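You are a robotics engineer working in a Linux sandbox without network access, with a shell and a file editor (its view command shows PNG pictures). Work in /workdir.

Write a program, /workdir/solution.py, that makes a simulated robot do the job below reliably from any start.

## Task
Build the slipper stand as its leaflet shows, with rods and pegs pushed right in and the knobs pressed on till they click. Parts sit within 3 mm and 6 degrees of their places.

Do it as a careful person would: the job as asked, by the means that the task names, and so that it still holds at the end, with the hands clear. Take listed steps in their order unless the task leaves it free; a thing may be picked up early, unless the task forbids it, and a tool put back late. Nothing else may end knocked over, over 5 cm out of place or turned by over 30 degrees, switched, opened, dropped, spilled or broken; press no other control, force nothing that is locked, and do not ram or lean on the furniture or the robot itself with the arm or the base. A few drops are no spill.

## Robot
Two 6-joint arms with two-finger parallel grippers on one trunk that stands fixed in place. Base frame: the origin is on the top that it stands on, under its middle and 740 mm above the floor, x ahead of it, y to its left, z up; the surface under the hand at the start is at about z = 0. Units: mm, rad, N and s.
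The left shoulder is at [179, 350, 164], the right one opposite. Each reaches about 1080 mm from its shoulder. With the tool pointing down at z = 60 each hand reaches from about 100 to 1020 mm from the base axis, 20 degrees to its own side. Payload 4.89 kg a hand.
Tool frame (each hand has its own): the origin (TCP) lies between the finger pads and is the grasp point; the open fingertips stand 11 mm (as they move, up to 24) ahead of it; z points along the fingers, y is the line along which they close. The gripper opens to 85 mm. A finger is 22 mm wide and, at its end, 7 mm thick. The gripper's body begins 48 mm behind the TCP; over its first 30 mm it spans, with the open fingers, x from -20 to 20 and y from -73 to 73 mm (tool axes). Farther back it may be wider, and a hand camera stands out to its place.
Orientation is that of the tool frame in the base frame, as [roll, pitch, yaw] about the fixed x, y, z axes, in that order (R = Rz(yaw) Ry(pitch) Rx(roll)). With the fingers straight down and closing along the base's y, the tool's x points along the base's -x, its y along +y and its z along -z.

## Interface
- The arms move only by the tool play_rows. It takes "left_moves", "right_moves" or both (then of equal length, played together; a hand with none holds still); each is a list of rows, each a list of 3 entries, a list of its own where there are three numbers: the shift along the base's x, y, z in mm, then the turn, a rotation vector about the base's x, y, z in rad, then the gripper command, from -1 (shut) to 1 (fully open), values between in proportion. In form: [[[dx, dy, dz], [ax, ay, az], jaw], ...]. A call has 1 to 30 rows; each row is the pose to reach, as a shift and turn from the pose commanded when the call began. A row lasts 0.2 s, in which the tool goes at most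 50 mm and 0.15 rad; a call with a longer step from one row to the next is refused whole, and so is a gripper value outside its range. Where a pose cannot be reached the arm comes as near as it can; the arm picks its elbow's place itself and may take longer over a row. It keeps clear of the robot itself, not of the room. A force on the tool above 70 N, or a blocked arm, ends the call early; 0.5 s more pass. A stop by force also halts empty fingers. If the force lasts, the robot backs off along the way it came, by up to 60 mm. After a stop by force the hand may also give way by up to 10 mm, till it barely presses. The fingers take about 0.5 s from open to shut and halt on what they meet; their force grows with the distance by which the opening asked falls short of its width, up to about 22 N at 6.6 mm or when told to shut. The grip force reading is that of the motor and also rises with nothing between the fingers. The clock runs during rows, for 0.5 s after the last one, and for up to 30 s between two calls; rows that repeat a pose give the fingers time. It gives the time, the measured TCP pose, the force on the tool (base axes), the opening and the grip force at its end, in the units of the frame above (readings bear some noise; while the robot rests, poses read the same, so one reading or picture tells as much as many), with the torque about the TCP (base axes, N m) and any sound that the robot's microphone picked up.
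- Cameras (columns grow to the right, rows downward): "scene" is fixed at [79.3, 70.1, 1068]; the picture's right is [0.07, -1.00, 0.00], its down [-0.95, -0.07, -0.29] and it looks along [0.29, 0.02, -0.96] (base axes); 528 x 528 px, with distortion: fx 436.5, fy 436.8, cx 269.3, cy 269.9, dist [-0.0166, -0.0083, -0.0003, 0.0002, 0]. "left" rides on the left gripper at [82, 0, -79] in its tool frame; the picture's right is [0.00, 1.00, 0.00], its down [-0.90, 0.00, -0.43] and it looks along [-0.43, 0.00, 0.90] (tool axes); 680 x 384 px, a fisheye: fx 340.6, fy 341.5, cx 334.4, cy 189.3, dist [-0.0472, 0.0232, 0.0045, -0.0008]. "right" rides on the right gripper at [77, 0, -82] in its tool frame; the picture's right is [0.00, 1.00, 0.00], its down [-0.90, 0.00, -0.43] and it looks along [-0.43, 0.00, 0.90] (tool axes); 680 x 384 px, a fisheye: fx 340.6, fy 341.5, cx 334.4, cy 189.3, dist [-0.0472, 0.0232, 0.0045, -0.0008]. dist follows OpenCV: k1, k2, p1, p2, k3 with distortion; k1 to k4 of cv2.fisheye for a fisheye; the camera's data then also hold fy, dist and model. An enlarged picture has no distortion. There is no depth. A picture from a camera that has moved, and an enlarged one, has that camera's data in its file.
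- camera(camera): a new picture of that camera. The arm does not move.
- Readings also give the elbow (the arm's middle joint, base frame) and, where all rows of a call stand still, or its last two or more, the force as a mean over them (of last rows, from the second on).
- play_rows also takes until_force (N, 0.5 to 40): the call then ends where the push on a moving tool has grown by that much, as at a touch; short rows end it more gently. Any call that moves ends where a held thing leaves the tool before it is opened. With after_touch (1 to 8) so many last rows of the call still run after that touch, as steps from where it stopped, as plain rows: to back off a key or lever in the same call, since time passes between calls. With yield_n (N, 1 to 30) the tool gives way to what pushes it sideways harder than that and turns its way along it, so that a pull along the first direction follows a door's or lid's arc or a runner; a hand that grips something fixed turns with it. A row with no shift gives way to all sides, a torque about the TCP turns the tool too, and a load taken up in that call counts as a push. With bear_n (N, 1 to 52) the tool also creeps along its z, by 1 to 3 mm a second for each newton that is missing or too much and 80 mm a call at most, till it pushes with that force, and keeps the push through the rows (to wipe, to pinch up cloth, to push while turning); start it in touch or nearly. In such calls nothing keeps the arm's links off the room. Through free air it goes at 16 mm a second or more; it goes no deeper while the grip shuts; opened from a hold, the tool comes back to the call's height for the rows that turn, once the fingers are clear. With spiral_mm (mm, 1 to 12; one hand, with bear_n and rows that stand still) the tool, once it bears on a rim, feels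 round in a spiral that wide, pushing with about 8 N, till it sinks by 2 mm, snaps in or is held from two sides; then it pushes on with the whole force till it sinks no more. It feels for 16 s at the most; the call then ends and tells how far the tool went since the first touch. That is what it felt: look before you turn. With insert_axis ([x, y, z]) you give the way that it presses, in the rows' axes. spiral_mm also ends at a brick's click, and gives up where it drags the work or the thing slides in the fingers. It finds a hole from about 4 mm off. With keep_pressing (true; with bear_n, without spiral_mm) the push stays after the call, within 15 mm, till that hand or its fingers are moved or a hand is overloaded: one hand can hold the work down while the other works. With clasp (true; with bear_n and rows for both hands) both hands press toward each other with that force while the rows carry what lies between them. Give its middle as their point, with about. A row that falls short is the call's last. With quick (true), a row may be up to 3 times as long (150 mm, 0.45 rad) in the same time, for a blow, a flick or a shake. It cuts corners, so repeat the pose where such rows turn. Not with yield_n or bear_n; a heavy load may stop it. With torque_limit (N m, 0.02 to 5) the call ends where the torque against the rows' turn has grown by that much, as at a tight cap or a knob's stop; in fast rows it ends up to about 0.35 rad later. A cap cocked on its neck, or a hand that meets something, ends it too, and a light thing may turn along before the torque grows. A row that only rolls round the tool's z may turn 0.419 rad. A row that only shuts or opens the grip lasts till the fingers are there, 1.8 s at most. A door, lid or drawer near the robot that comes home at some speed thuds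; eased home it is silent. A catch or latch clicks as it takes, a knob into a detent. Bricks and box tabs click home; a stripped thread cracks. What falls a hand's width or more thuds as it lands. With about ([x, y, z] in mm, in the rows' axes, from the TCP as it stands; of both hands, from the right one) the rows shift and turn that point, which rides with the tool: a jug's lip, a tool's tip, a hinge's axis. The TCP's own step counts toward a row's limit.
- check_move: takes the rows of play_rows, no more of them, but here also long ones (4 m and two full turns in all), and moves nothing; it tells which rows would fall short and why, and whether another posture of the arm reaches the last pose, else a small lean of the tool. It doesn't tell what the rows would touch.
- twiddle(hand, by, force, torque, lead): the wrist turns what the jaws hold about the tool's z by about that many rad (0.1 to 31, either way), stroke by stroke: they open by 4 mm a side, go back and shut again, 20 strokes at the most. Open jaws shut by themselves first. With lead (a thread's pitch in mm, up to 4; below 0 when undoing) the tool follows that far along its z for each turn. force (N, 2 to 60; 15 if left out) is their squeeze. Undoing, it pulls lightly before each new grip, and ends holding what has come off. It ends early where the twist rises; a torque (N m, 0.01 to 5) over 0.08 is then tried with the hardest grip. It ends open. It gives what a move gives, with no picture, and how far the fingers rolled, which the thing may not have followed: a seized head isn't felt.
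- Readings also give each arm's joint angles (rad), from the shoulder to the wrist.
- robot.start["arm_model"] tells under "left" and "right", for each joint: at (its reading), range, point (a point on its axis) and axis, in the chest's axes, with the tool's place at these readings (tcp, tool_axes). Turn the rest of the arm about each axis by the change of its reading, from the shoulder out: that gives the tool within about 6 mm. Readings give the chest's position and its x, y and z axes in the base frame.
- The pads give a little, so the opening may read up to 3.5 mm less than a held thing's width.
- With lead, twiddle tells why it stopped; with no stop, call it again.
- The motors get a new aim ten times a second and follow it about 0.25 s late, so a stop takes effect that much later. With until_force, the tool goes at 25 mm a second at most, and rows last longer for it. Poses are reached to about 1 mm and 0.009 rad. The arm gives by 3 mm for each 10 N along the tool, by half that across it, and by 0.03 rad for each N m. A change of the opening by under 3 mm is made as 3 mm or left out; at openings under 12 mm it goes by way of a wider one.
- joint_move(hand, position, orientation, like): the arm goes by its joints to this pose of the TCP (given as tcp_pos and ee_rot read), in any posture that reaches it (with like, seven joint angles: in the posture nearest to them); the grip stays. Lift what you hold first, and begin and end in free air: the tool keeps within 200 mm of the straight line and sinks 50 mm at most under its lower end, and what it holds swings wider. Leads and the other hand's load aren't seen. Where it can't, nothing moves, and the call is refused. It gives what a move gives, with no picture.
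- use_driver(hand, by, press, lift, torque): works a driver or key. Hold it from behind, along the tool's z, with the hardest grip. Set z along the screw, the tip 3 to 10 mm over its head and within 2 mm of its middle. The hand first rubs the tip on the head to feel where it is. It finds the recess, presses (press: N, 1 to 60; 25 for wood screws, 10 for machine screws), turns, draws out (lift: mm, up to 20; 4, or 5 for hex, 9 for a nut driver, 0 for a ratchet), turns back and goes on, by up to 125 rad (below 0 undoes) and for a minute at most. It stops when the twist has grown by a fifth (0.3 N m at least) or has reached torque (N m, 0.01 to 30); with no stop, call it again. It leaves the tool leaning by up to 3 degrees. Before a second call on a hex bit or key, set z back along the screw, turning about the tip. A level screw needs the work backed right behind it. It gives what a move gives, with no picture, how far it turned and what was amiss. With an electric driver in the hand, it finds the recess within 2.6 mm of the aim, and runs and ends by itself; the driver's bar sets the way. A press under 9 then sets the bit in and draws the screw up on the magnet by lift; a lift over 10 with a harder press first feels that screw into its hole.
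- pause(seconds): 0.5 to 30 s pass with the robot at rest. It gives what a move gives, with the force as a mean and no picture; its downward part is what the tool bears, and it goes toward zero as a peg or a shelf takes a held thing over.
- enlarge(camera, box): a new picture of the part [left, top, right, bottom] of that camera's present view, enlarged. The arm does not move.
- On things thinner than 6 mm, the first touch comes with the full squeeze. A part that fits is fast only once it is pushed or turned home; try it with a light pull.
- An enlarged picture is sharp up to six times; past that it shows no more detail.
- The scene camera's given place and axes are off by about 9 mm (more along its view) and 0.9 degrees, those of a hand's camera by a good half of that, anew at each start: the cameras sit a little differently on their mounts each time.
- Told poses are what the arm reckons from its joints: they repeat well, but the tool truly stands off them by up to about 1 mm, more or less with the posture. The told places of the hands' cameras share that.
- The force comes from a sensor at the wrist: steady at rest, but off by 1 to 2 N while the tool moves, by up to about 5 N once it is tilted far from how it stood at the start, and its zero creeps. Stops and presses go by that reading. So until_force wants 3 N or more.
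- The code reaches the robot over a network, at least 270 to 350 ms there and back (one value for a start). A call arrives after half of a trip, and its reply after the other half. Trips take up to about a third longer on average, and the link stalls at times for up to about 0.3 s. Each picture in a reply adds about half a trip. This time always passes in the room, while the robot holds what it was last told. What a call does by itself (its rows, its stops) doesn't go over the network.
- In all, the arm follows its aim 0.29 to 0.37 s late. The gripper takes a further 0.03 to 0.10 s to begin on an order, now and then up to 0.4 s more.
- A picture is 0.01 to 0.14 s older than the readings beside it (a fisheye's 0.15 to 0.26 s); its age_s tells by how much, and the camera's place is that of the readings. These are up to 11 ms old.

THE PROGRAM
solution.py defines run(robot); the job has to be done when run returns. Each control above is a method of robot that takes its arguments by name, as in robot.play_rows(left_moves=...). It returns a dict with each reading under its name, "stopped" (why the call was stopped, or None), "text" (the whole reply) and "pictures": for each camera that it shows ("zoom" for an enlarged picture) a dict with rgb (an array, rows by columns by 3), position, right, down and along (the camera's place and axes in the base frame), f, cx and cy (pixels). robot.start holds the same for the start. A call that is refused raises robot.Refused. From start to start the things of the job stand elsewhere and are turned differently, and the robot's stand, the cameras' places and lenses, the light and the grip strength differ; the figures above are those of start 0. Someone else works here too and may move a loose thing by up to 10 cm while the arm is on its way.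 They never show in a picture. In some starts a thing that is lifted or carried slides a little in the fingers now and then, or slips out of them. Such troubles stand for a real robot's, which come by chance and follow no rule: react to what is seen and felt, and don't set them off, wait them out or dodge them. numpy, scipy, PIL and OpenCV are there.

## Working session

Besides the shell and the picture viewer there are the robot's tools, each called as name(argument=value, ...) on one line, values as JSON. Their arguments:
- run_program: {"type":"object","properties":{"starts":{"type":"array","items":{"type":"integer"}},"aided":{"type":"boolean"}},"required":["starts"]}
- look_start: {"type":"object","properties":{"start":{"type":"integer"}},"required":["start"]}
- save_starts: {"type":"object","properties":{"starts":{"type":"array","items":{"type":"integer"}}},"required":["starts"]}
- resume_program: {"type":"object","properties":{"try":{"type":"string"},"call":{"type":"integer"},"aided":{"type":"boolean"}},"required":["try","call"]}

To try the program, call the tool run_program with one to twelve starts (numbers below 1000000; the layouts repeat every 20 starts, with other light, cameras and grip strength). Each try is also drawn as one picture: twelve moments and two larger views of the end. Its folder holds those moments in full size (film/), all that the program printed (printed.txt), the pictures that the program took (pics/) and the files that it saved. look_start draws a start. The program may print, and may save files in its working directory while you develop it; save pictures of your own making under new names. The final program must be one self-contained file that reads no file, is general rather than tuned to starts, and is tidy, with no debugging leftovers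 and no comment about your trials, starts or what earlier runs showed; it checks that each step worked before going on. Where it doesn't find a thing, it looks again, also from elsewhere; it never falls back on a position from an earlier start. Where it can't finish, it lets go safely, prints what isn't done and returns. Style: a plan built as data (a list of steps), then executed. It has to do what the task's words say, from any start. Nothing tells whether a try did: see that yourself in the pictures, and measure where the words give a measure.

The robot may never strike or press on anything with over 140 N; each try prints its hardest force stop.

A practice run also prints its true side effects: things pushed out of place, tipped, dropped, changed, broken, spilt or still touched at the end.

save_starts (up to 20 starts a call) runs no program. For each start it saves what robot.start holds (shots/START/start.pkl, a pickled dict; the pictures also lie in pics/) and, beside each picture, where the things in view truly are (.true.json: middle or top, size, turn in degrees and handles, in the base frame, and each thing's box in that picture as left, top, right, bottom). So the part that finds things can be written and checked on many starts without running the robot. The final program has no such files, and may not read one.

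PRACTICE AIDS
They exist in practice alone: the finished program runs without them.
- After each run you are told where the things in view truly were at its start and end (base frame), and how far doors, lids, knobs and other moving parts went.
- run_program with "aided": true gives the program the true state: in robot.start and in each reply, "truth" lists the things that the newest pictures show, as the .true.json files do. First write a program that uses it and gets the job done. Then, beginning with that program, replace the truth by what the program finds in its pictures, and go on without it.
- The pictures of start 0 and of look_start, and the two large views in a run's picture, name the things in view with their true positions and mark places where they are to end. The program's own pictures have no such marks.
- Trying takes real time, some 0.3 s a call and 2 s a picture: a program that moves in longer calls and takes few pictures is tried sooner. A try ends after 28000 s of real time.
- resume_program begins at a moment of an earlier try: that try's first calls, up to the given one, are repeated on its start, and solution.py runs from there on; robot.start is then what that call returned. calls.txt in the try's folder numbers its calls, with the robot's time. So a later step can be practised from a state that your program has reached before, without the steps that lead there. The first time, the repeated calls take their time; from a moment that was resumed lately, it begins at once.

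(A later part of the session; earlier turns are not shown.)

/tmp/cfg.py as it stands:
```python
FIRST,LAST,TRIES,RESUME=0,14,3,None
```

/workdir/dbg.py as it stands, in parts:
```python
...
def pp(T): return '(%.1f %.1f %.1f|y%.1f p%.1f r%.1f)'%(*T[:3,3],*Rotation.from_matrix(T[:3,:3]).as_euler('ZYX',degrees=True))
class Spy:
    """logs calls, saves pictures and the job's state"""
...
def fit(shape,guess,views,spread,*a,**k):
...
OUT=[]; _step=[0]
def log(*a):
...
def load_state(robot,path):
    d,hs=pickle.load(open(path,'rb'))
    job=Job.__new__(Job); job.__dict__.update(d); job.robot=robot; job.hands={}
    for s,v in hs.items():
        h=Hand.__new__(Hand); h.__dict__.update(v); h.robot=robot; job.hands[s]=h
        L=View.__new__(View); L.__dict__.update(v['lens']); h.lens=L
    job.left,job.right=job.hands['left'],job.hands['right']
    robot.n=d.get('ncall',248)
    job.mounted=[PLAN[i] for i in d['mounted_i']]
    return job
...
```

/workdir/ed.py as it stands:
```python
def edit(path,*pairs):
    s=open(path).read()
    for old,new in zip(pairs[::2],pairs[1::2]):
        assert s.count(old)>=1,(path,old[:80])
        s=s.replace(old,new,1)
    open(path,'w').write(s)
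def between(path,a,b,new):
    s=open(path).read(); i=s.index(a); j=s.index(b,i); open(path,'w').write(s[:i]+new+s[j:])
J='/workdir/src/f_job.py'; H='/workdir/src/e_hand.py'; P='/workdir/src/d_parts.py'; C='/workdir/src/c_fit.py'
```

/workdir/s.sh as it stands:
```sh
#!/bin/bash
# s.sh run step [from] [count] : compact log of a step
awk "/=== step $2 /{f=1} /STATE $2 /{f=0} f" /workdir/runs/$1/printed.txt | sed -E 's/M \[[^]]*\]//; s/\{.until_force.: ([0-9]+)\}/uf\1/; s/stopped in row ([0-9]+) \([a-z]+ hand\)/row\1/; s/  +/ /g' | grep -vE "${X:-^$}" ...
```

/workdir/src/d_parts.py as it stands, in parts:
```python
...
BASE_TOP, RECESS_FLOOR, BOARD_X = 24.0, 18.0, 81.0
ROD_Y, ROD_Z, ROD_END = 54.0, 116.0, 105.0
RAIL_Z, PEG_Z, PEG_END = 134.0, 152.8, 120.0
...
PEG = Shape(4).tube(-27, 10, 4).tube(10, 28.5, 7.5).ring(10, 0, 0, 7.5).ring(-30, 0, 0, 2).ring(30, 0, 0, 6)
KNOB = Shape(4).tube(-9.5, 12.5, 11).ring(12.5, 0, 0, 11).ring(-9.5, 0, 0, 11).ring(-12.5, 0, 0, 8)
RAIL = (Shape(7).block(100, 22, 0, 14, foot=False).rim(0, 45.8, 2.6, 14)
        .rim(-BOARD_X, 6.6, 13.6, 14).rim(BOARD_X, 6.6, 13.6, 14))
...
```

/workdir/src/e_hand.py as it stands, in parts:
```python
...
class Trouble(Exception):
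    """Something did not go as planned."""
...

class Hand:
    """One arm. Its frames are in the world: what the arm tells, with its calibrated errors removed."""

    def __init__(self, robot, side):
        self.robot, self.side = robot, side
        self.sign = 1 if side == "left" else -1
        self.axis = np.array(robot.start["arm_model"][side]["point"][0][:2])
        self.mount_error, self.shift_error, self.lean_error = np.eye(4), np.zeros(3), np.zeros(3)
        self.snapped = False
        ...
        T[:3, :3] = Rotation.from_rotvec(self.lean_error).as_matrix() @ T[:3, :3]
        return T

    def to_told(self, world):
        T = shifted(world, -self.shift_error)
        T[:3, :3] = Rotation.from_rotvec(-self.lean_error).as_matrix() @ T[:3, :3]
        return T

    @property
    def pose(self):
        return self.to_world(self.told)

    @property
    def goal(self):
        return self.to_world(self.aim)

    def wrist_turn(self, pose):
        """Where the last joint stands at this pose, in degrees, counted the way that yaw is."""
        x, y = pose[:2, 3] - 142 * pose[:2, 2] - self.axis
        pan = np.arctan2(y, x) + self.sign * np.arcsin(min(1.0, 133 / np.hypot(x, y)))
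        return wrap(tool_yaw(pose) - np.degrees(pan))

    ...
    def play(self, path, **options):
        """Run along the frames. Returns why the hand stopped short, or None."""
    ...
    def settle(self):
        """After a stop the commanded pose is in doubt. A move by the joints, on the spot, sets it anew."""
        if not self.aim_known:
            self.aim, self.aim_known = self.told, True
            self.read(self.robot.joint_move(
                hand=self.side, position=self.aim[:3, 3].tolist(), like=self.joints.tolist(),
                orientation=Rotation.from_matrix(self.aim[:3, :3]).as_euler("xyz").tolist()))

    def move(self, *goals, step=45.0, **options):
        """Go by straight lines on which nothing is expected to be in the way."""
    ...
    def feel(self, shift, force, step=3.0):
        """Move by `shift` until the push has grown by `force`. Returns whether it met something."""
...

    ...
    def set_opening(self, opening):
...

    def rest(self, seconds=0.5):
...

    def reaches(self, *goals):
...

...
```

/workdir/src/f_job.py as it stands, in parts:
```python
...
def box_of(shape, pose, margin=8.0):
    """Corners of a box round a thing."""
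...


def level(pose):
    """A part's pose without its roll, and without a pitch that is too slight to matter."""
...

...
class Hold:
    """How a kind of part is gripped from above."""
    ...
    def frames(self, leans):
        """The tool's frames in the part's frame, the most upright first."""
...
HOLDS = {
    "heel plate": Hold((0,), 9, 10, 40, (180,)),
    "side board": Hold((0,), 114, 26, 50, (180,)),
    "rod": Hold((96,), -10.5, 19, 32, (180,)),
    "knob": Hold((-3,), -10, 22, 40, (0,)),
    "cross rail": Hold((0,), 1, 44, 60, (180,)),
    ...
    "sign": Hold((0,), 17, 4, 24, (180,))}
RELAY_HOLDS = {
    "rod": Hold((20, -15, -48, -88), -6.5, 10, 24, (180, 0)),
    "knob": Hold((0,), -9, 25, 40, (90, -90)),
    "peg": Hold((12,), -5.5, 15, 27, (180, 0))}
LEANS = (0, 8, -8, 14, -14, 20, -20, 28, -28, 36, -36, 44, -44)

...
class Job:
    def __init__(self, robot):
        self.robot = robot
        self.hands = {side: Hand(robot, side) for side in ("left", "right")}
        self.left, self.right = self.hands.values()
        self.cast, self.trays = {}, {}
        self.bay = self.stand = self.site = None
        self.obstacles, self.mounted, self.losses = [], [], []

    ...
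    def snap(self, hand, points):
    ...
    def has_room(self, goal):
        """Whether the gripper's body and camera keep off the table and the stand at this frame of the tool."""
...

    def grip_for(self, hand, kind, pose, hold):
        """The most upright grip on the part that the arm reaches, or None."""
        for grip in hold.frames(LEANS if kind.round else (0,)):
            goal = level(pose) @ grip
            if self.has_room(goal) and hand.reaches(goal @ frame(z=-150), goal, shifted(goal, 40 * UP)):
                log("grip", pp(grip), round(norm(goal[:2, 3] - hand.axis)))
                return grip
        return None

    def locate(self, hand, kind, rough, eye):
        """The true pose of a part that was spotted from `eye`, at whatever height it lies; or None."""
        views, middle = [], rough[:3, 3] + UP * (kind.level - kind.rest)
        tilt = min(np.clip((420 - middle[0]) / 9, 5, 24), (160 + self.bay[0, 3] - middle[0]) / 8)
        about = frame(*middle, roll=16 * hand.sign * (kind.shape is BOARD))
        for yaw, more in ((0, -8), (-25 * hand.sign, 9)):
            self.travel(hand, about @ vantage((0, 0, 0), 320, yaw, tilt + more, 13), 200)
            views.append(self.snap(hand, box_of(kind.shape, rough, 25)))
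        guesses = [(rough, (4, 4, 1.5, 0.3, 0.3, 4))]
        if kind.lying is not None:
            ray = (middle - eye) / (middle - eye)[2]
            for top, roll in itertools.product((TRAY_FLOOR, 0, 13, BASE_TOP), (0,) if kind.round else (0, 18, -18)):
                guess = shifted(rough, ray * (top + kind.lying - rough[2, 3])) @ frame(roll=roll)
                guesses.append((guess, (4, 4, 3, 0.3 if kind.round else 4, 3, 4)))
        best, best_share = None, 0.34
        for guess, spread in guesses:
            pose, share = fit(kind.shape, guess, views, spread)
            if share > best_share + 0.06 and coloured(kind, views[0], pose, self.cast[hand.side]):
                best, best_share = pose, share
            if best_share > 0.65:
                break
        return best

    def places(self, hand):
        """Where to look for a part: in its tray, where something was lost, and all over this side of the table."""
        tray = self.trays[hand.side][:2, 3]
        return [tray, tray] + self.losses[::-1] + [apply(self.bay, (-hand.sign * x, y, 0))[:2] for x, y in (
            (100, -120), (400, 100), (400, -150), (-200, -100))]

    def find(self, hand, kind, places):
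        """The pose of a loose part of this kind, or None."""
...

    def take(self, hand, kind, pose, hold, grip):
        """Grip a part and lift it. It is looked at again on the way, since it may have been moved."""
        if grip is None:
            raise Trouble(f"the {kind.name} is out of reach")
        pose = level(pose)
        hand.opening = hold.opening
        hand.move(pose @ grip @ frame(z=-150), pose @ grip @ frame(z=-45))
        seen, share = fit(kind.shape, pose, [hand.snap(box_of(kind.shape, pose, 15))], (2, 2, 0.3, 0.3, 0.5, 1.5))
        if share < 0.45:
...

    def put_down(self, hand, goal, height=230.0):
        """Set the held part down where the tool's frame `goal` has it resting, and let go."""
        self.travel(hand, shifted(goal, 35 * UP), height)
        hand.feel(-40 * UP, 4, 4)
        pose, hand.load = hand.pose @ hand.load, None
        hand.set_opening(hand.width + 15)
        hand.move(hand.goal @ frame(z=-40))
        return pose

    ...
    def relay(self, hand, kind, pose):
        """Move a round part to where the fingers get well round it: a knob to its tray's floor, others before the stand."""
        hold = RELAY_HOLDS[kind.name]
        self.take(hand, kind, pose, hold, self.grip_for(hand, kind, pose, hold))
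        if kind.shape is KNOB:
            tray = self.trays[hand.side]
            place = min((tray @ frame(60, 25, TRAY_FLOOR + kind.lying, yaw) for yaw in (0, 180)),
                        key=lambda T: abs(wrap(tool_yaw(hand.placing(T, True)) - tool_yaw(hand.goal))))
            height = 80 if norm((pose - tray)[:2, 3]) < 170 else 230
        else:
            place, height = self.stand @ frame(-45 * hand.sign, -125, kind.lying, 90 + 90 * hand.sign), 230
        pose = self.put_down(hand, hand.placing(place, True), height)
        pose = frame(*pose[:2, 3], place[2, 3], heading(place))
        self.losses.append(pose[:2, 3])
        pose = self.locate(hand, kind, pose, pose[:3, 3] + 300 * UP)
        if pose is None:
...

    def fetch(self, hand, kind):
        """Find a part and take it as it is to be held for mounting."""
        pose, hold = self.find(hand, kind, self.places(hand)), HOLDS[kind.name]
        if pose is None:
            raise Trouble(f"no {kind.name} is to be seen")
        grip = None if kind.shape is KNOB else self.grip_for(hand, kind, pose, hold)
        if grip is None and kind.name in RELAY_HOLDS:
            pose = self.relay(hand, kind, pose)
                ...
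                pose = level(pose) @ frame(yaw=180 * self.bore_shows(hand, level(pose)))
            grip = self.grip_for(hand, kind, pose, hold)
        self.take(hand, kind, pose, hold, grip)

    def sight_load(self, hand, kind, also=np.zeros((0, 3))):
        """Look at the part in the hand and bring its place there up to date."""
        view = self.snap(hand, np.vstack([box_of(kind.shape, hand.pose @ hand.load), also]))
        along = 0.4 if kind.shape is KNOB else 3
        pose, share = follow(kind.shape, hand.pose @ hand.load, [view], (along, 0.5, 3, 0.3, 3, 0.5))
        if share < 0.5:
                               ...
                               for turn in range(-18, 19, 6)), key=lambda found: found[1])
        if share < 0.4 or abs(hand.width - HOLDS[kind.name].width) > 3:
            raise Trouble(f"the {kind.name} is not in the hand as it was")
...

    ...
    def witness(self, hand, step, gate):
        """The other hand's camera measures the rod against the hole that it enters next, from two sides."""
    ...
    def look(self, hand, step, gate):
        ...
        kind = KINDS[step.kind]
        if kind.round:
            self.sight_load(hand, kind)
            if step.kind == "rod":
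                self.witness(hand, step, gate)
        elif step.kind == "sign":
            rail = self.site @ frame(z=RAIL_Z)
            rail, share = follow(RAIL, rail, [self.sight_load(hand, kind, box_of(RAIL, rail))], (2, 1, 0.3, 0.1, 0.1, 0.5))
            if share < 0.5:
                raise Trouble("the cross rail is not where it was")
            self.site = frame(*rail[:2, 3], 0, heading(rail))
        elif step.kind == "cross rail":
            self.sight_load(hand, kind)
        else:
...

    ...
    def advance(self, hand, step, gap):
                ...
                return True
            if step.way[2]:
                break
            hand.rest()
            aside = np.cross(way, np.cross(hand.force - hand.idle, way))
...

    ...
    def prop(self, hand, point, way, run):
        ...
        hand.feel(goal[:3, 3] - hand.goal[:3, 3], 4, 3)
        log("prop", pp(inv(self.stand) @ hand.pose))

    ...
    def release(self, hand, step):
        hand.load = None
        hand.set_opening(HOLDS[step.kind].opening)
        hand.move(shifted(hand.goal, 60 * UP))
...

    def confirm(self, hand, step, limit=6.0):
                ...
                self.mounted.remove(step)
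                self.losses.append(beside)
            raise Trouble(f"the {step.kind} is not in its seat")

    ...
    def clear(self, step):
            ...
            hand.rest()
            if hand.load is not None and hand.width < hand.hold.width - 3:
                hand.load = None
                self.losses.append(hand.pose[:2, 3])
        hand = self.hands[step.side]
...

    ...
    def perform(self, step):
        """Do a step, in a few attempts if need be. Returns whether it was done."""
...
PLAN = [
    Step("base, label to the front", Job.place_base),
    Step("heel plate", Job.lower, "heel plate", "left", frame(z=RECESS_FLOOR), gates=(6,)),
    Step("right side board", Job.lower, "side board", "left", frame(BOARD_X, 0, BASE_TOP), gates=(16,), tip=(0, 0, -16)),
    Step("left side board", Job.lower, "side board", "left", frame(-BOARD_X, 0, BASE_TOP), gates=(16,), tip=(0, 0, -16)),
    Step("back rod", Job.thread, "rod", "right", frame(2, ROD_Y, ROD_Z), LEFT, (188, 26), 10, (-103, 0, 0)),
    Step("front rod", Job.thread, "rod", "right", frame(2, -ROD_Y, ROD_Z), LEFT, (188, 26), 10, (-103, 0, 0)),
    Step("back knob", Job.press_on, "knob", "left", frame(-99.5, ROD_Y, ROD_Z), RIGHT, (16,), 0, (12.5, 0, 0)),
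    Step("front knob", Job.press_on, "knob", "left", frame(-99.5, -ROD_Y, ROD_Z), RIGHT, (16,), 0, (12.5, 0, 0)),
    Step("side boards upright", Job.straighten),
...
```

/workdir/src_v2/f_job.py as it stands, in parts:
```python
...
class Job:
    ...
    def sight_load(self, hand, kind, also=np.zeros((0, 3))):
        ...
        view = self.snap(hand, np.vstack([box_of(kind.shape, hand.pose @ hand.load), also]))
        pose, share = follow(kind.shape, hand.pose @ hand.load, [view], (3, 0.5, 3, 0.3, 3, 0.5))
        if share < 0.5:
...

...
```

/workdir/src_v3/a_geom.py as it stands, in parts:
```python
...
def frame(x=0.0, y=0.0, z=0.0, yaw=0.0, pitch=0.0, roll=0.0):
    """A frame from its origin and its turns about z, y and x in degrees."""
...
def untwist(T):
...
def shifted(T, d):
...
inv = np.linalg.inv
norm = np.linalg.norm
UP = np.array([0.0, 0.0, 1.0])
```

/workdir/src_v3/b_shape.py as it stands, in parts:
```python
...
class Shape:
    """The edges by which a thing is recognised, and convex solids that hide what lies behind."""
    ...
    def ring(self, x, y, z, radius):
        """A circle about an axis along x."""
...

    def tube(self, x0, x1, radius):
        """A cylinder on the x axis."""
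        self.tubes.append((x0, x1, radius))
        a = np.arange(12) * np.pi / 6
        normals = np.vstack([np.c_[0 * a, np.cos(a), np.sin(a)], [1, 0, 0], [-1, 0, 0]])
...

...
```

```bash
cd /workdir && python - <<'E'
from ed import *
edit('src/b_shape.py','''    def tube(self, x0, x1, radius):
        """A cylinder on the x axis."""
        self.tubes.append((x0, x1, radius))
''','''    def tube(self, x0, x1, radius, outlined=True):
        """A cylinder on the x axis."""
        self.tubes += [(x0, x1, radius)] * outlined
''')
edit(P,'''KNOB = Shape(4).tube(-9.5, 12.5, 11).ring(12.5, 0, 0, 11).ring(-9.5, 0, 0, 11).ring(-12.5, 0, 0, 8)
''','''KNOB = (Shape(3).tube(-9.5, 12.5, 11).tube(-12.5, -9.5, 8.6, outlined=False)
        .ring(12.5, 0, 0, 11).ring(-9.5, 0, 0, 11).ring(-12.5, 0, 0, 8))
ROD_STUB = Shape(1).tube(-97.5, -91, 5)
''','ROD_Y, ROD_Z, ROD_END = 54.0, 116.0, 105.0','ROD_Y, ROD_Z, ROD_END, KNOB_Z = 54.0, 116.0, 105.0, 115.4')
between(H,'HULL =','class Hand:','''HULL = np.array([point for x, y, z in (((-20, 20), (-73, -25, 25, 73), (-48, -78)),
                                       ((-40, 40), (-45, 0, 45), (-90, -150)),
                                       ((60, 100), (-25, 25), (-55, -100))) for point in itertools.product(x, y, z)])


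''')
edit(J,'''        along = 0.4 if kind.shape is KNOB else 3
''','','(along, 0.5, 3, 0.3, 3, 0.5)','(3, 0.5, 3, 0.3, 3, 0.5)',
'''        if kind.round:
            self.sight_load(hand, kind)
            if step.kind == "rod":
                self.witness(hand, step, gate)
''','''        if step.kind == "rod":
            self.sight_load(hand, kind)
            self.witness(hand, step, gate)
        elif step.kind == "knob":
            rod = self.stand @ frame(0, *step.seat[1:3, 3])
            view = self.sight_load(hand, kind, box_of(ROD_STUB, rod))
            view.blockers = []
            seen, share = fit(ROD_STUB, rod, [view], (0.3, 2, 0.1, 0.03, 0.03, 0.03))
            self.site = shifted(self.stand, (seen - rod)[:3, 3] * (share > 0.7))
''',
'''        elif step.kind == "cross rail":
            self.sight_load''','''        elif step.kind in ("cross rail", "peg"):
            self.sight_load''',
'''            if step.way[2]:
                hand.play([hand.goal] * 5, bear_n=10, spiral_mm=3)
''','''            if step.kind != "rod":
                hand.play([hand.goal] * 5, bear_n=10, spiral_mm=3, insert_axis=(self.stand[:3, :3] @ step.way).tolist())
''',
'frame(-99.5, ROD_Y, ROD_Z)','frame(-99.5, ROD_Y, KNOB_Z)','frame(-99.5, -ROD_Y, ROD_Z)','frame(-99.5, -ROD_Y, KNOB_Z)',
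'self.obstacles, self.mounted, self.losses = [], [], []','self.obstacles, self.mounted, self.left_at = [], [], []',
'''"""Where to look for a part: in its tray, where something was lost, and all over this side of the table."""''','''"""Where to look for a part: where it was last let go, in its tray, and all over this side of the table."""''',
'[tray, tray] + self.losses[::-1] + [','self.left_at + [tray, tray] + [',
'''        self.losses.append(pose[:2, 3])
''','',
'''        pose, hand.load = hand.pose @ hand.load, None
''','''        pose, hand.load = hand.pose @ hand.load, None
        self.left_at = [pose[:2, 3]]
''',
'''        hand.load = None
        hand.set_opening(HOLDS[step.kind].opening)''','''        hand.load, self.left_at = None, []
        hand.set_opening(HOLDS[step.kind].opening)''',
'self.losses.append(beside)','self.left_at = [stray[:2, 3]]',
'self.losses.append(hand.pose[:2, 3])','self.left_at = [hand.pose[:2, 3]]')
edit('dbg.py',"job.mounted=[PLAN","job.left_at=[]; job.mounted=[PLAN")
E
cat > x4.py <<'E'
def run(robot):
    import traceback
    job=load_state(Spy(robot),RESUME)
    orig=Job.line_up; n={}
    offs={'back knob':(0,2.2,1.8),'front knob':(0,-1.5,-2.5),'right peg':(0,3,1.5),'left peg':(0,-1,3.2)}
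    def line_up(self,hand,step,gate,raised):
        orig(self,hand,step,gate,raised)
        if step.title in offs and step.title not in n:
            n[step.title]=1; hand.move(shifted(hand.goal,self.stand[:3,:3]@offs[step.title])); log('OFFSET')
    Job.line_up=line_up
    try:
        for i,step in enumerate(PLAN):
            if i<FIRST or i>LAST: continue
            if not job.perform(step): OUT.append('GAVE UP'); break
    except Exception: print(traceback.format_exc()[-900:]); OUT.append('CRASH')
    print(' '*3000); print(OUT)
E
grep STATE runs/032_start5/printed.txt | tail -1; X=x4.py ./mk.sh 6 14 3 032_start5
```

```text
STATE 5 after call 263
```

resume_program(try="032_start5", call=263)

```text
start 5: the program ran to its end; ended at 934 s after 273 calls; force stops 0; side effects: none; picture: runs/033_start5/film.png
truly, at the start (base frame, mm): slipper stand base middle [220.0, 78.0, 12.0], turned -74.0 degrees; heel plate middle [381.0, 322.0, 20.0], turned -93.0 degrees; cross rail middle [340.0, -333.0, 19.0], turned -92.0 degrees; slipper sign middle [398.0, -190.0, 22.0], turned -93.0 degrees; side board middle [387.0, 494.0, 86.0], turned -94.0 degrees; brass rod middle [214.0, -241.0, 22.0], turned -3.0 degrees; locking peg middle [255.0, 310.0, 22.0], turned 177.0 degrees; side board middle [383.0, 435.0, 86.0], turned -93.0 degrees; brass rod middle [259.0, -243.0, 22.0], turned -3.0 degrees; locking peg middle [390.0, -329.0, 22.0], turned -175.0 degrees; rod knob middle [266.0, 472.0, 22.0], turned -3.0 degrees; rod knob middle [262.0, 403.0, 22.0], turned -3.0 degrees; slipper stand leaflet middle [547.0, 57.0, 133.0], turned -93.0 degrees; board tray middle [345.0, 385.0, 11.0], turned -94.0 degrees; rod tray middle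 [307.0, -244.0, 10.0], turned -93.0 degrees
truly, at the end (base frame, mm): slipper stand base middle [338.0, 70.0, 12.0], turned -94.0 degrees; heel plate middle [338.0, 71.0, 33.0], turned -94.0 degrees; cross rail middle [339.0, 70.0, 141.0], turned -94.0 degrees; slipper sign middle [399.0, -189.0, 22.0], turned -93.0 degrees; side board middle [344.0, 151.0, 88.0], turned -94.0 degrees; brass rod middle [392.0, 63.0, 115.0], turned 176.0 degrees; locking peg middle [212.0, 599.0, 7.0], turned -74.0 degrees; side board middle [333.0, -11.0, 88.0], turned -94.0 degrees; brass rod middle [284.0, 70.0, 115.0], turned 176.0 degrees; locking peg middle [331.0, -19.0, 152.0], turned 176.0 degrees; rod knob middle [291.0, 173.0, 115.0], turned 176.0 degrees; rod knob middle [400.0, 165.0, 115.0], turned 175.0 degrees; board tray middle [308.0, 330.0, 23.0], turned -86.0 degrees; slipper stand leaflet middle [547.0, 57.0, 133.0], turned -93.0 degrees; rod tray middle [307.0, -244.0, 10.0], turned -93.0 degrees
                                                                                                                                                                                                                                                                                                                                                                                                                                                                                                                                                                                                                                                                                                                                                                                                                                                                                                                                                                                                                                                                                                                                                                                                                                                                                                                                                                                                                             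                                                                                                                                                                                                                                                                                                                                                                                                                                                                                                                                                                                                                                                                                                                                                                                                                                                                                                                                                                                                  
['11:peg is not in hand', '11:left hand was stopped: stopped in row 6 (left hand): held th', '11:peg is not in hand', '11:peg is not in hand as it was', 'GAVE UP']
```

```bash
cd /workdir && for st in 6 7 10; do X='fit' W=120 ./s.sh 033_start5 $st 1 200 | grep -E "^(lined|part|aside|spiral|OFFSET|TROUBLE)|bear_n" | sed -E 's/\|y[^)]*//' | cut -c1-330; done; X='zzz' W=220 ./s.sh 033_start5 11 1 34
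```

```text
lined (-117.8 53.8 114.8) [-105.31 53.88 114.86]
OFFSET
part (-103.6 55.9 116.9) 4.1
lined (-117.3 -53.4 115.3) [-104.77 -53.4 115.38]
OFFSET
part (-113.9 -55.0 113.4) 14.4
aside [-0.33 0.02 0.3 ]
 #383 l n5 {'bear_n': 10, 'spiral_mm': 3, 'insert_axis': [-0.07282977914260613, -0.997344385490809, 0.0]} [291.9, 175.3,
spiral (-100.6 -54.3 115.6) 1.1
lined (0.2 0.0 168.7) [ 0.22 0.01 168.67]
part (-0.1 -0.2 134.4) 0.4
lined (119.1 0.1 152.8) [ 89.13 0.12 152.98]
OFFSET
part (114.3 3.1 153.6) 24.3
aside [-0.41 0.03 -0.3 ]
 #467 r n5 {'bear_n': 10, 'spiral_mm': 3, 'insert_axis': [0.07124123218225048, 0.997459115371229, 0.0]} [330.3, -36.3, 1
lined (-117.3 -53.4 115.3) [-104.77 -53.4 115.38]
OFFSET
part (-113.9 -55.0 113.4) 14.4
aside [-0.33 0.02 0.3 ]
 #383 l n5 {'bear_n': 10, 'spiral_mm': 3, 'insert_axis': [-0.07282977914260613, -0.997344385490809, 0.0]} [291.9, 175.3,
spiral (-100.6 -54.3 115.6) 1.1
lined (0.2 0.0 168.7) [ 0.22 0.01 168.67]
part (-0.1 -0.2 134.4) 0.4
lined (119.1 0.1 152.8) [ 89.13 0.12 152.98]
OFFSET
part (114.3 3.1 153.6) 24.3
aside [-0.41 0.03 -0.3 ]
 #467 r n5 {'bear_n': 10, 'spiral_mm': 3, 'insert_axis': [0.07124123218225048, 0.997459115371229, 0.0]} [330.3, -36.3, 1
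spiral (100.7 -1.9 153.2) 10.7
TROUBLE the peg is not in the hand
TROUBLE the left hand was stopped: row6: the held thing left the tool; the commanded pose is now the measured one
TROUBLE the peg is not in the hand
TROUBLE the peg is not in the hand as it was
lined (119.1 0.1 152.8) [ 89.13 0.12 152.98]
OFFSET
part (114.3 3.1 153.6) 24.3
aside [-0.41 0.03 -0.3 ]
 #467 r n5 {'bear_n': 10, 'spiral_mm': 3, 'insert_axis': [0.07124123218225048, 0.997459115371229, 0.0]} [330.3, -36.3, 1
spiral (100.7 -1.9 153.2) 10.7
TROUBLE the peg is not in the hand
TROUBLE the left hand was stopped: row6: the held thing left the tool; the commanded pose is now the measured one
TROUBLE the peg is not in the hand
TROUBLE the peg is not in the hand as it was
=== step 11 left peg
 #479 r n11 [379.5, -329.8, 329.5] F [0.3, 0.0, 0.0] w 85.3 
 #480 l n3 [417.3, 391.3, 422.7] F [-0.4, -0.3, -1.0] w 0.0 
found peg [(0.76, '(255.5 310.0 22.3|y87.1 p0.0 r0.0)')]
 #482 l n5 [303.0, 312.9, 248.9] F [-0.1, -0.3, -0.7] w 0.0 
 #484 l n6 [356.7, 265.7, 224.6] F [0.2, 0.6, -1.6] w 0.0 
 fit050 PEG (257.0 311.1 21.7|y85.9 p0.0 r-0.0) 0.89
grip (6.5 -2.1 14.7|y0.0 p0.0 r-172.0) 224
 #488 l n16 [264.1, 320.6, 81.8] F [-0.6, -0.8, 0.3] w 26.9 
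 fit051 PEG (257.5 311.4 21.7|y85.9 p0.2 r0.0) 0.96
 #490 l n1 [262.9, 320.1, 67.0] F [-0.3, -1.1, -0.1] w 26.9 
 #491 l n6 uf5 [258.7, 321.4, 37.1] F [0.0, -0.7, 0.1] w 26.9 
 fit052 PEG (257.6 311.1 21.8|y86.0 p0.3 r0.0) 0.98
 #493 l n3 [259.1, 321.4, 37.3] F [-0.2, -0.8, 2.6] w 22.1 
width 22.1 force [-0.2 -0.8 2.6]
 #494 l n4 [258.3, 321.3, 77.9] F [0.7, 0.5, -6.1] w 21.6 
width 21.6 force [ 0.4 -0.1 -6.2] [-0.01 0.01 -0.08] load (-11.1 0.0 15.7|y-0.0 p0.0 r172.0)
left peg: the peg is not in the hand
TROUBLE the peg is not in the hand
=== step 11 left peg
 #498 l n9 [305.8, 274.6, 231.6] F [0.3, -0.8, -0.2] w 0.0 row6: the held thing left the tool; the commanded pose is now the measured one
left peg: the left hand was stopped: row6: the held thing left the tool; the commanded pose is now the measured one
TROUBLE the left hand was stopped: row6: the held thing left the tool; the commanded pose is now the measured one
=== step 11 left peg
 #502 l n17 [374.2, 274.8, 422.6] F [-0.5, -0.7, -1.6] w 0.0 
found peg [(0.71, '(259.3 347.4 22.3|y-75.8 p0.0 r0.0)'), (0.46, '(308.8 170.4 22.3|y-7.1 p0.0 r0.0)'), (0.42, '(386.8 164.4 22.3|y178.8 p0.0 r0.0)'), (0.36, '(352.3 129.9 22.3|y-7.1 p0.0 r0.0)')]
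 #504 l n5 [305.0, 346.3, 249.1] F [0.0, -1.1, -0.3] w 0.0 
 #506 l n6 [358.8, 299.7, 225.2] F [-0.1, 0.2, -0.6] w 0.0 
 fit053 PEG (259.4 348.6 19.8|y-75.1 p0.1 r0.0) 0.18
 fit054 PEG (258.6 348.6 10.9|y-73.7 p-1.8 r-0.0) 0.77
grip (6.5 2.1 14.7|y-0.0 p0.0 r172.0) 217
 #511 l n20 [281.0, 348.4, 174.0] F [-0.1, -1.1, 0.0] w 26.9 
 #512 l n3 [266.8, 343.9, 70.6] F [0.2, -1.1, -0.8] w 26.9 
 fit055 PEG (257.8 349.8 11.0|y-74.2 p-0.1 r0.0) 0.69
```

```bash
cd /workdir && X='zzz' W=170 ./s.sh 033_start5 11 35 50 | cut -c1-150
```

```text
 #514 l n1 [264.0, 344.5, 55.4] F [0.3, -1.3, 0.0] w 26.9 
 #515 l n6 uf5 [260.5, 343.3, 32.6] F [-0.6, -0.8, 2.0] w 27.3 row6: TOUCH
touched early [ 0.09 0.6 -6.95 -0. 0. 0. ]
 #516 l n1 [261.0, 344.2, 33.6] F [-0.5, -0.7, -0.2] w 26.9 
 fit056 PEG (257.8 349.9 11.0|y-74.2 p-0.2 r0.0) 0.71
 #518 l n3 [260.7, 343.9, 33.8] F [-3.1, -2.0, 0.5] w 18.9 
width 18.9 force [-3.1 -2. 0.5]
 #519 l n4 [260.9, 343.9, 72.4] F [1.5, -0.7, -6.6] w 18.1 
width 18.1 force [ 1.6 -0.9 -6.6] [ 0.13 -0.02 -0.11] load (-6.0 0.0 23.0|y0.0 p0.0 r-172.0)
left peg: the peg is not in the hand
TROUBLE the peg is not in the hand
=== step 11 left peg
 #524 l n20 [315.4, 269.4, 229.7] F [-0.9, -0.7, 0.5] w 0.0 
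 #525 l n12 [348.9, 222.3, 175.8] F [-0.3, -0.9, 0.6] w 0.0 
 #527 r n12 [328.2, -75.7, 193.9] F [0.3, -0.4, 0.4] w 0.0 
 #528 r n5 uf5 [328.2, -75.9, 169.0] F [0.3, -0.5, 0.6] w 0.0 
 #529 r n6 uf4 [329.8, -60.3, 168.6] F [0.4, -0.5, 0.4] w 0.0 
prop (131.4 -0.3 168.6|y-0.1 p-0.1 r180.0)
 fit057 PEG~ (349.0 216.7 152.8|y86.1 p-0.3 r7.8) 0.50
 fit058 PEG (348.6 215.4 152.2|y86.3 p0.5 r7.8) 0.53
left peg: the peg is not in the hand as it was
TROUBLE the peg is not in the hand as it was
 #533 l n3 [348.1, 222.9, 175.5] F [-0.8, -0.9, 0.0] w 8.0 
 #534 l n10 uf15 [348.2, 222.7, 230.4] F [-0.7, -0.3, 0.1] w 8.0 
 #535 r n3 [329.8, -60.4, 168.5] F [0.3, -0.2, 0.1] w 8.0 
 #536 r n11 uf15 [329.8, -60.2, 230.5] F [0.0, -0.2, -0.2] w 8.0 
 
['11:peg is not in hand', '11:left hand was stopped: row6: held th', '11:peg is not in hand', '11:peg is not in hand as it was', 'GAVE UP']
```

```bash
cd /workdir && python - <<'E'
from ed import *
between(J,'RELAY_HOLDS = {','LEANS =','''RELAY_HOLDS = {
    "rod": [Hold((20, -15, -48, -88), -6.5, 10, 24, (180, 0))],
    "knob": [Hold((0,), -9, 25, 40, (90, -90)), Hold((0,), -6, 22, 34, (0, 180))],
    "peg": [Hold((12, 27), -5.5, 15, 27, (180, 0)), Hold((-12, -27), -3.5, 8, 20, (180, 0))]}
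''')
between(J,'    def grip_for(','    def locate(','''    def grip_for(self, hand, kind, pose, holds):
        """Of these holds, the first that the arm reaches and that has not failed, with its most upright frame; or None."""
        for hold in holds:
            for grip in hold.frames(LEANS if kind.round else (0,)):
                goal = level(pose) @ grip
                failed = any(norm((goal - T)[:3, 3]) < 10 and abs(goal[:2, 1] @ T[:2, 1]) > 0.5 for T in self.failed_grips)
                if not failed and self.has_room(goal) and hand.reaches(goal @ frame(z=-150), goal, shifted(goal, 40 * UP)):
                    log("grip", pp(grip), round(norm(goal[:2, 3] - hand.axis)))
                    return hold, grip
        return None

''')
between(J,'    def take(','    def put_down(','''    def take(self, hand, kind, pose, choice):
        """Grip a part and lift it. It is looked at again on the way, since it may have been moved."""
        if choice is None:
            self.failed_grips = []
            raise Trouble(f"there is no grip on the {kind.name}")
        (hold, grip), pose = choice, level(pose)
        hand.opening = hold.opening
        hand.move(pose @ grip @ frame(z=-150), pose @ grip @ frame(z=-45))
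        hand.settle()
        seen, share = fit(kind.shape, pose, [hand.snap(box_of(kind.shape, pose, 15))], (2, 2, 0.3, 0.3, 0.5, 1.5))
        if share < 0.45:
            raise Trouble(f"the {kind.name} is not where it was")
        pose = level(seen)
        self.failed_grips += [pose @ grip] * kind.round
        hand.move(pose @ grip @ frame(z=-30))
        if hand.feel(30 * (pose @ grip)[:3, 2], 5, 5):
            log("touched early", untwist(inv(pose @ grip) @ hand.pose))
            if norm((hand.pose - pose @ grip)[:3, 3]) > min(8, -hold.tips if kind.round else 8):
                raise Trouble(f"the fingers do not get round the {kind.name}")
            hand.move(hand.goal @ frame(z=-1.5))
        if fit(kind.shape, seen, [hand.snap(box_of(kind.shape, seen))], (1, 1, 0.3, 0.3, 0.5, 0.5))[1] < 0.35:
            raise Trouble(f"the {kind.name} is not where it was")
        hand.set_opening(0)
        log("width", hand.width, "force", hand.force)
        if abs(hand.width - hold.width) > 2.5:
            hand.set_opening(hold.opening)
            raise Trouble(f"the fingers did not close on the {kind.name} alone")
        self.failed_grips = []
        hand.taken_at, hand.hold, hand.load = hand.goal, hold, inv(grip)
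        hand.load[[0, 2], 3] = (inv(hand.pose) @ pose)[[0, 2], 3]
        hand.move(shifted(hand.goal, 40 * UP), step=10)
        hand.rest()
        log("width", hand.width, "force", hand.force, hand.torque, "load", pp(hand.load))
        if not hand.holds:
            raise Trouble(f"the {kind.name} is not in the hand")
        if grip[2, 2] > -0.995:
            hand.move(hand.goal @ frame(z=-80))

''')
edit(J,'''        hold = RELAY_HOLDS[kind.name]
        self.take(hand, kind, pose, hold, self.grip_for(hand, kind, pose, hold))
''','''        self.take(hand, kind, pose, self.grip_for(hand, kind, pose, RELAY_HOLDS[kind.name]))
''',
'''        pose, hold = self.find(hand, kind, self.places(hand)), HOLDS[kind.name]
''','''        pose, holds = self.find(hand, kind, self.places(hand)), [HOLDS[kind.name]]
''',
'''        grip = None if kind.shape is KNOB else self.grip_for(hand, kind, pose, hold)
        if grip is None and kind.name in RELAY_HOLDS:''','''        choice = None if kind.shape is KNOB else self.grip_for(hand, kind, pose, holds)
        if choice is None and kind.round:''',
'''            grip = self.grip_for(hand, kind, pose, hold)
        self.take(hand, kind, pose, hold, grip)''','''            choice = self.grip_for(hand, kind, pose, holds)
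        self.take(hand, kind, pose, choice)''',
'self.obstacles, self.mounted, self.left_at = [], [], []','self.obstacles, self.mounted, self.left_at, self.failed_grips = [], [], [], []',
'''if share < 0.4 or abs(hand.width - HOLDS[kind.name].width) > 3:''','''if share < 0.4 or not hand.holds:''',
'''if hand.load is not None and hand.width < hand.hold.width - 3:''','''if hand.load is not None and not hand.holds:''',
'''        log("prop", pp(inv(self.stand) @ hand.pose))''','''        hand.aim_known = False
        log("prop", pp(inv(self.stand) @ hand.pose))''')
edit(H,'''        if not self.aim_known:
''','''        if not self.aim_known or norm((self.told - self.aim)[:3, 3]) > 2:
            log("settle", self.aim_known, (self.told - self.aim)[:3, 3])
''','''    def wrist_turn(self, pose):''','''    @property
    def holds(self):
        """Whether the fingers are as far apart as the part that they took is wide."""
        return abs(self.width - self.hold.width) < 3

    def wrist_turn(self, pose):''')
edit('dbg.py',"job.left_at=[];","job.left_at=[]; job.failed_grips=[];")
E
grep -h "^width" runs/032_*/printed.txt runs/027*/printed.txt| grep -v load | awk '{printf "%s ", $2}' | tr ' ' '\n' | sort -n | uniq -c | awk '{printf "%s(%s) ",$2,$1}'; grep -n "self.clear\|def clear" -A0 src/f_job.py; ./mk.sh 0 14 3; python -c "import solution"
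```

```text
0.0(2) 3.9(3) 4.0(11) 4.1(2) 9.9(9) 10.0(11) 10.1(5) 13.6(1) 14.0(1) 14.4(8) 14.7(8) 14.8(14) 15.0(4) 18.4(12) 18.5(1) 18.7(2) 18.8(9) 18.9(19) 21.2(4) 21.5(1) 21.6(12) 21.8(4) 22.0(12) 22.1(4) 23.9(1) 24.0(1) 24.4(2) 24.8(4) 25.2(1) 25.8(4) 25.9(4) 26.0(40) 43.9(11) 44.0(5) 44.1(4) 790:    def clear(self, step):
--
807:        self.clear(step)
```

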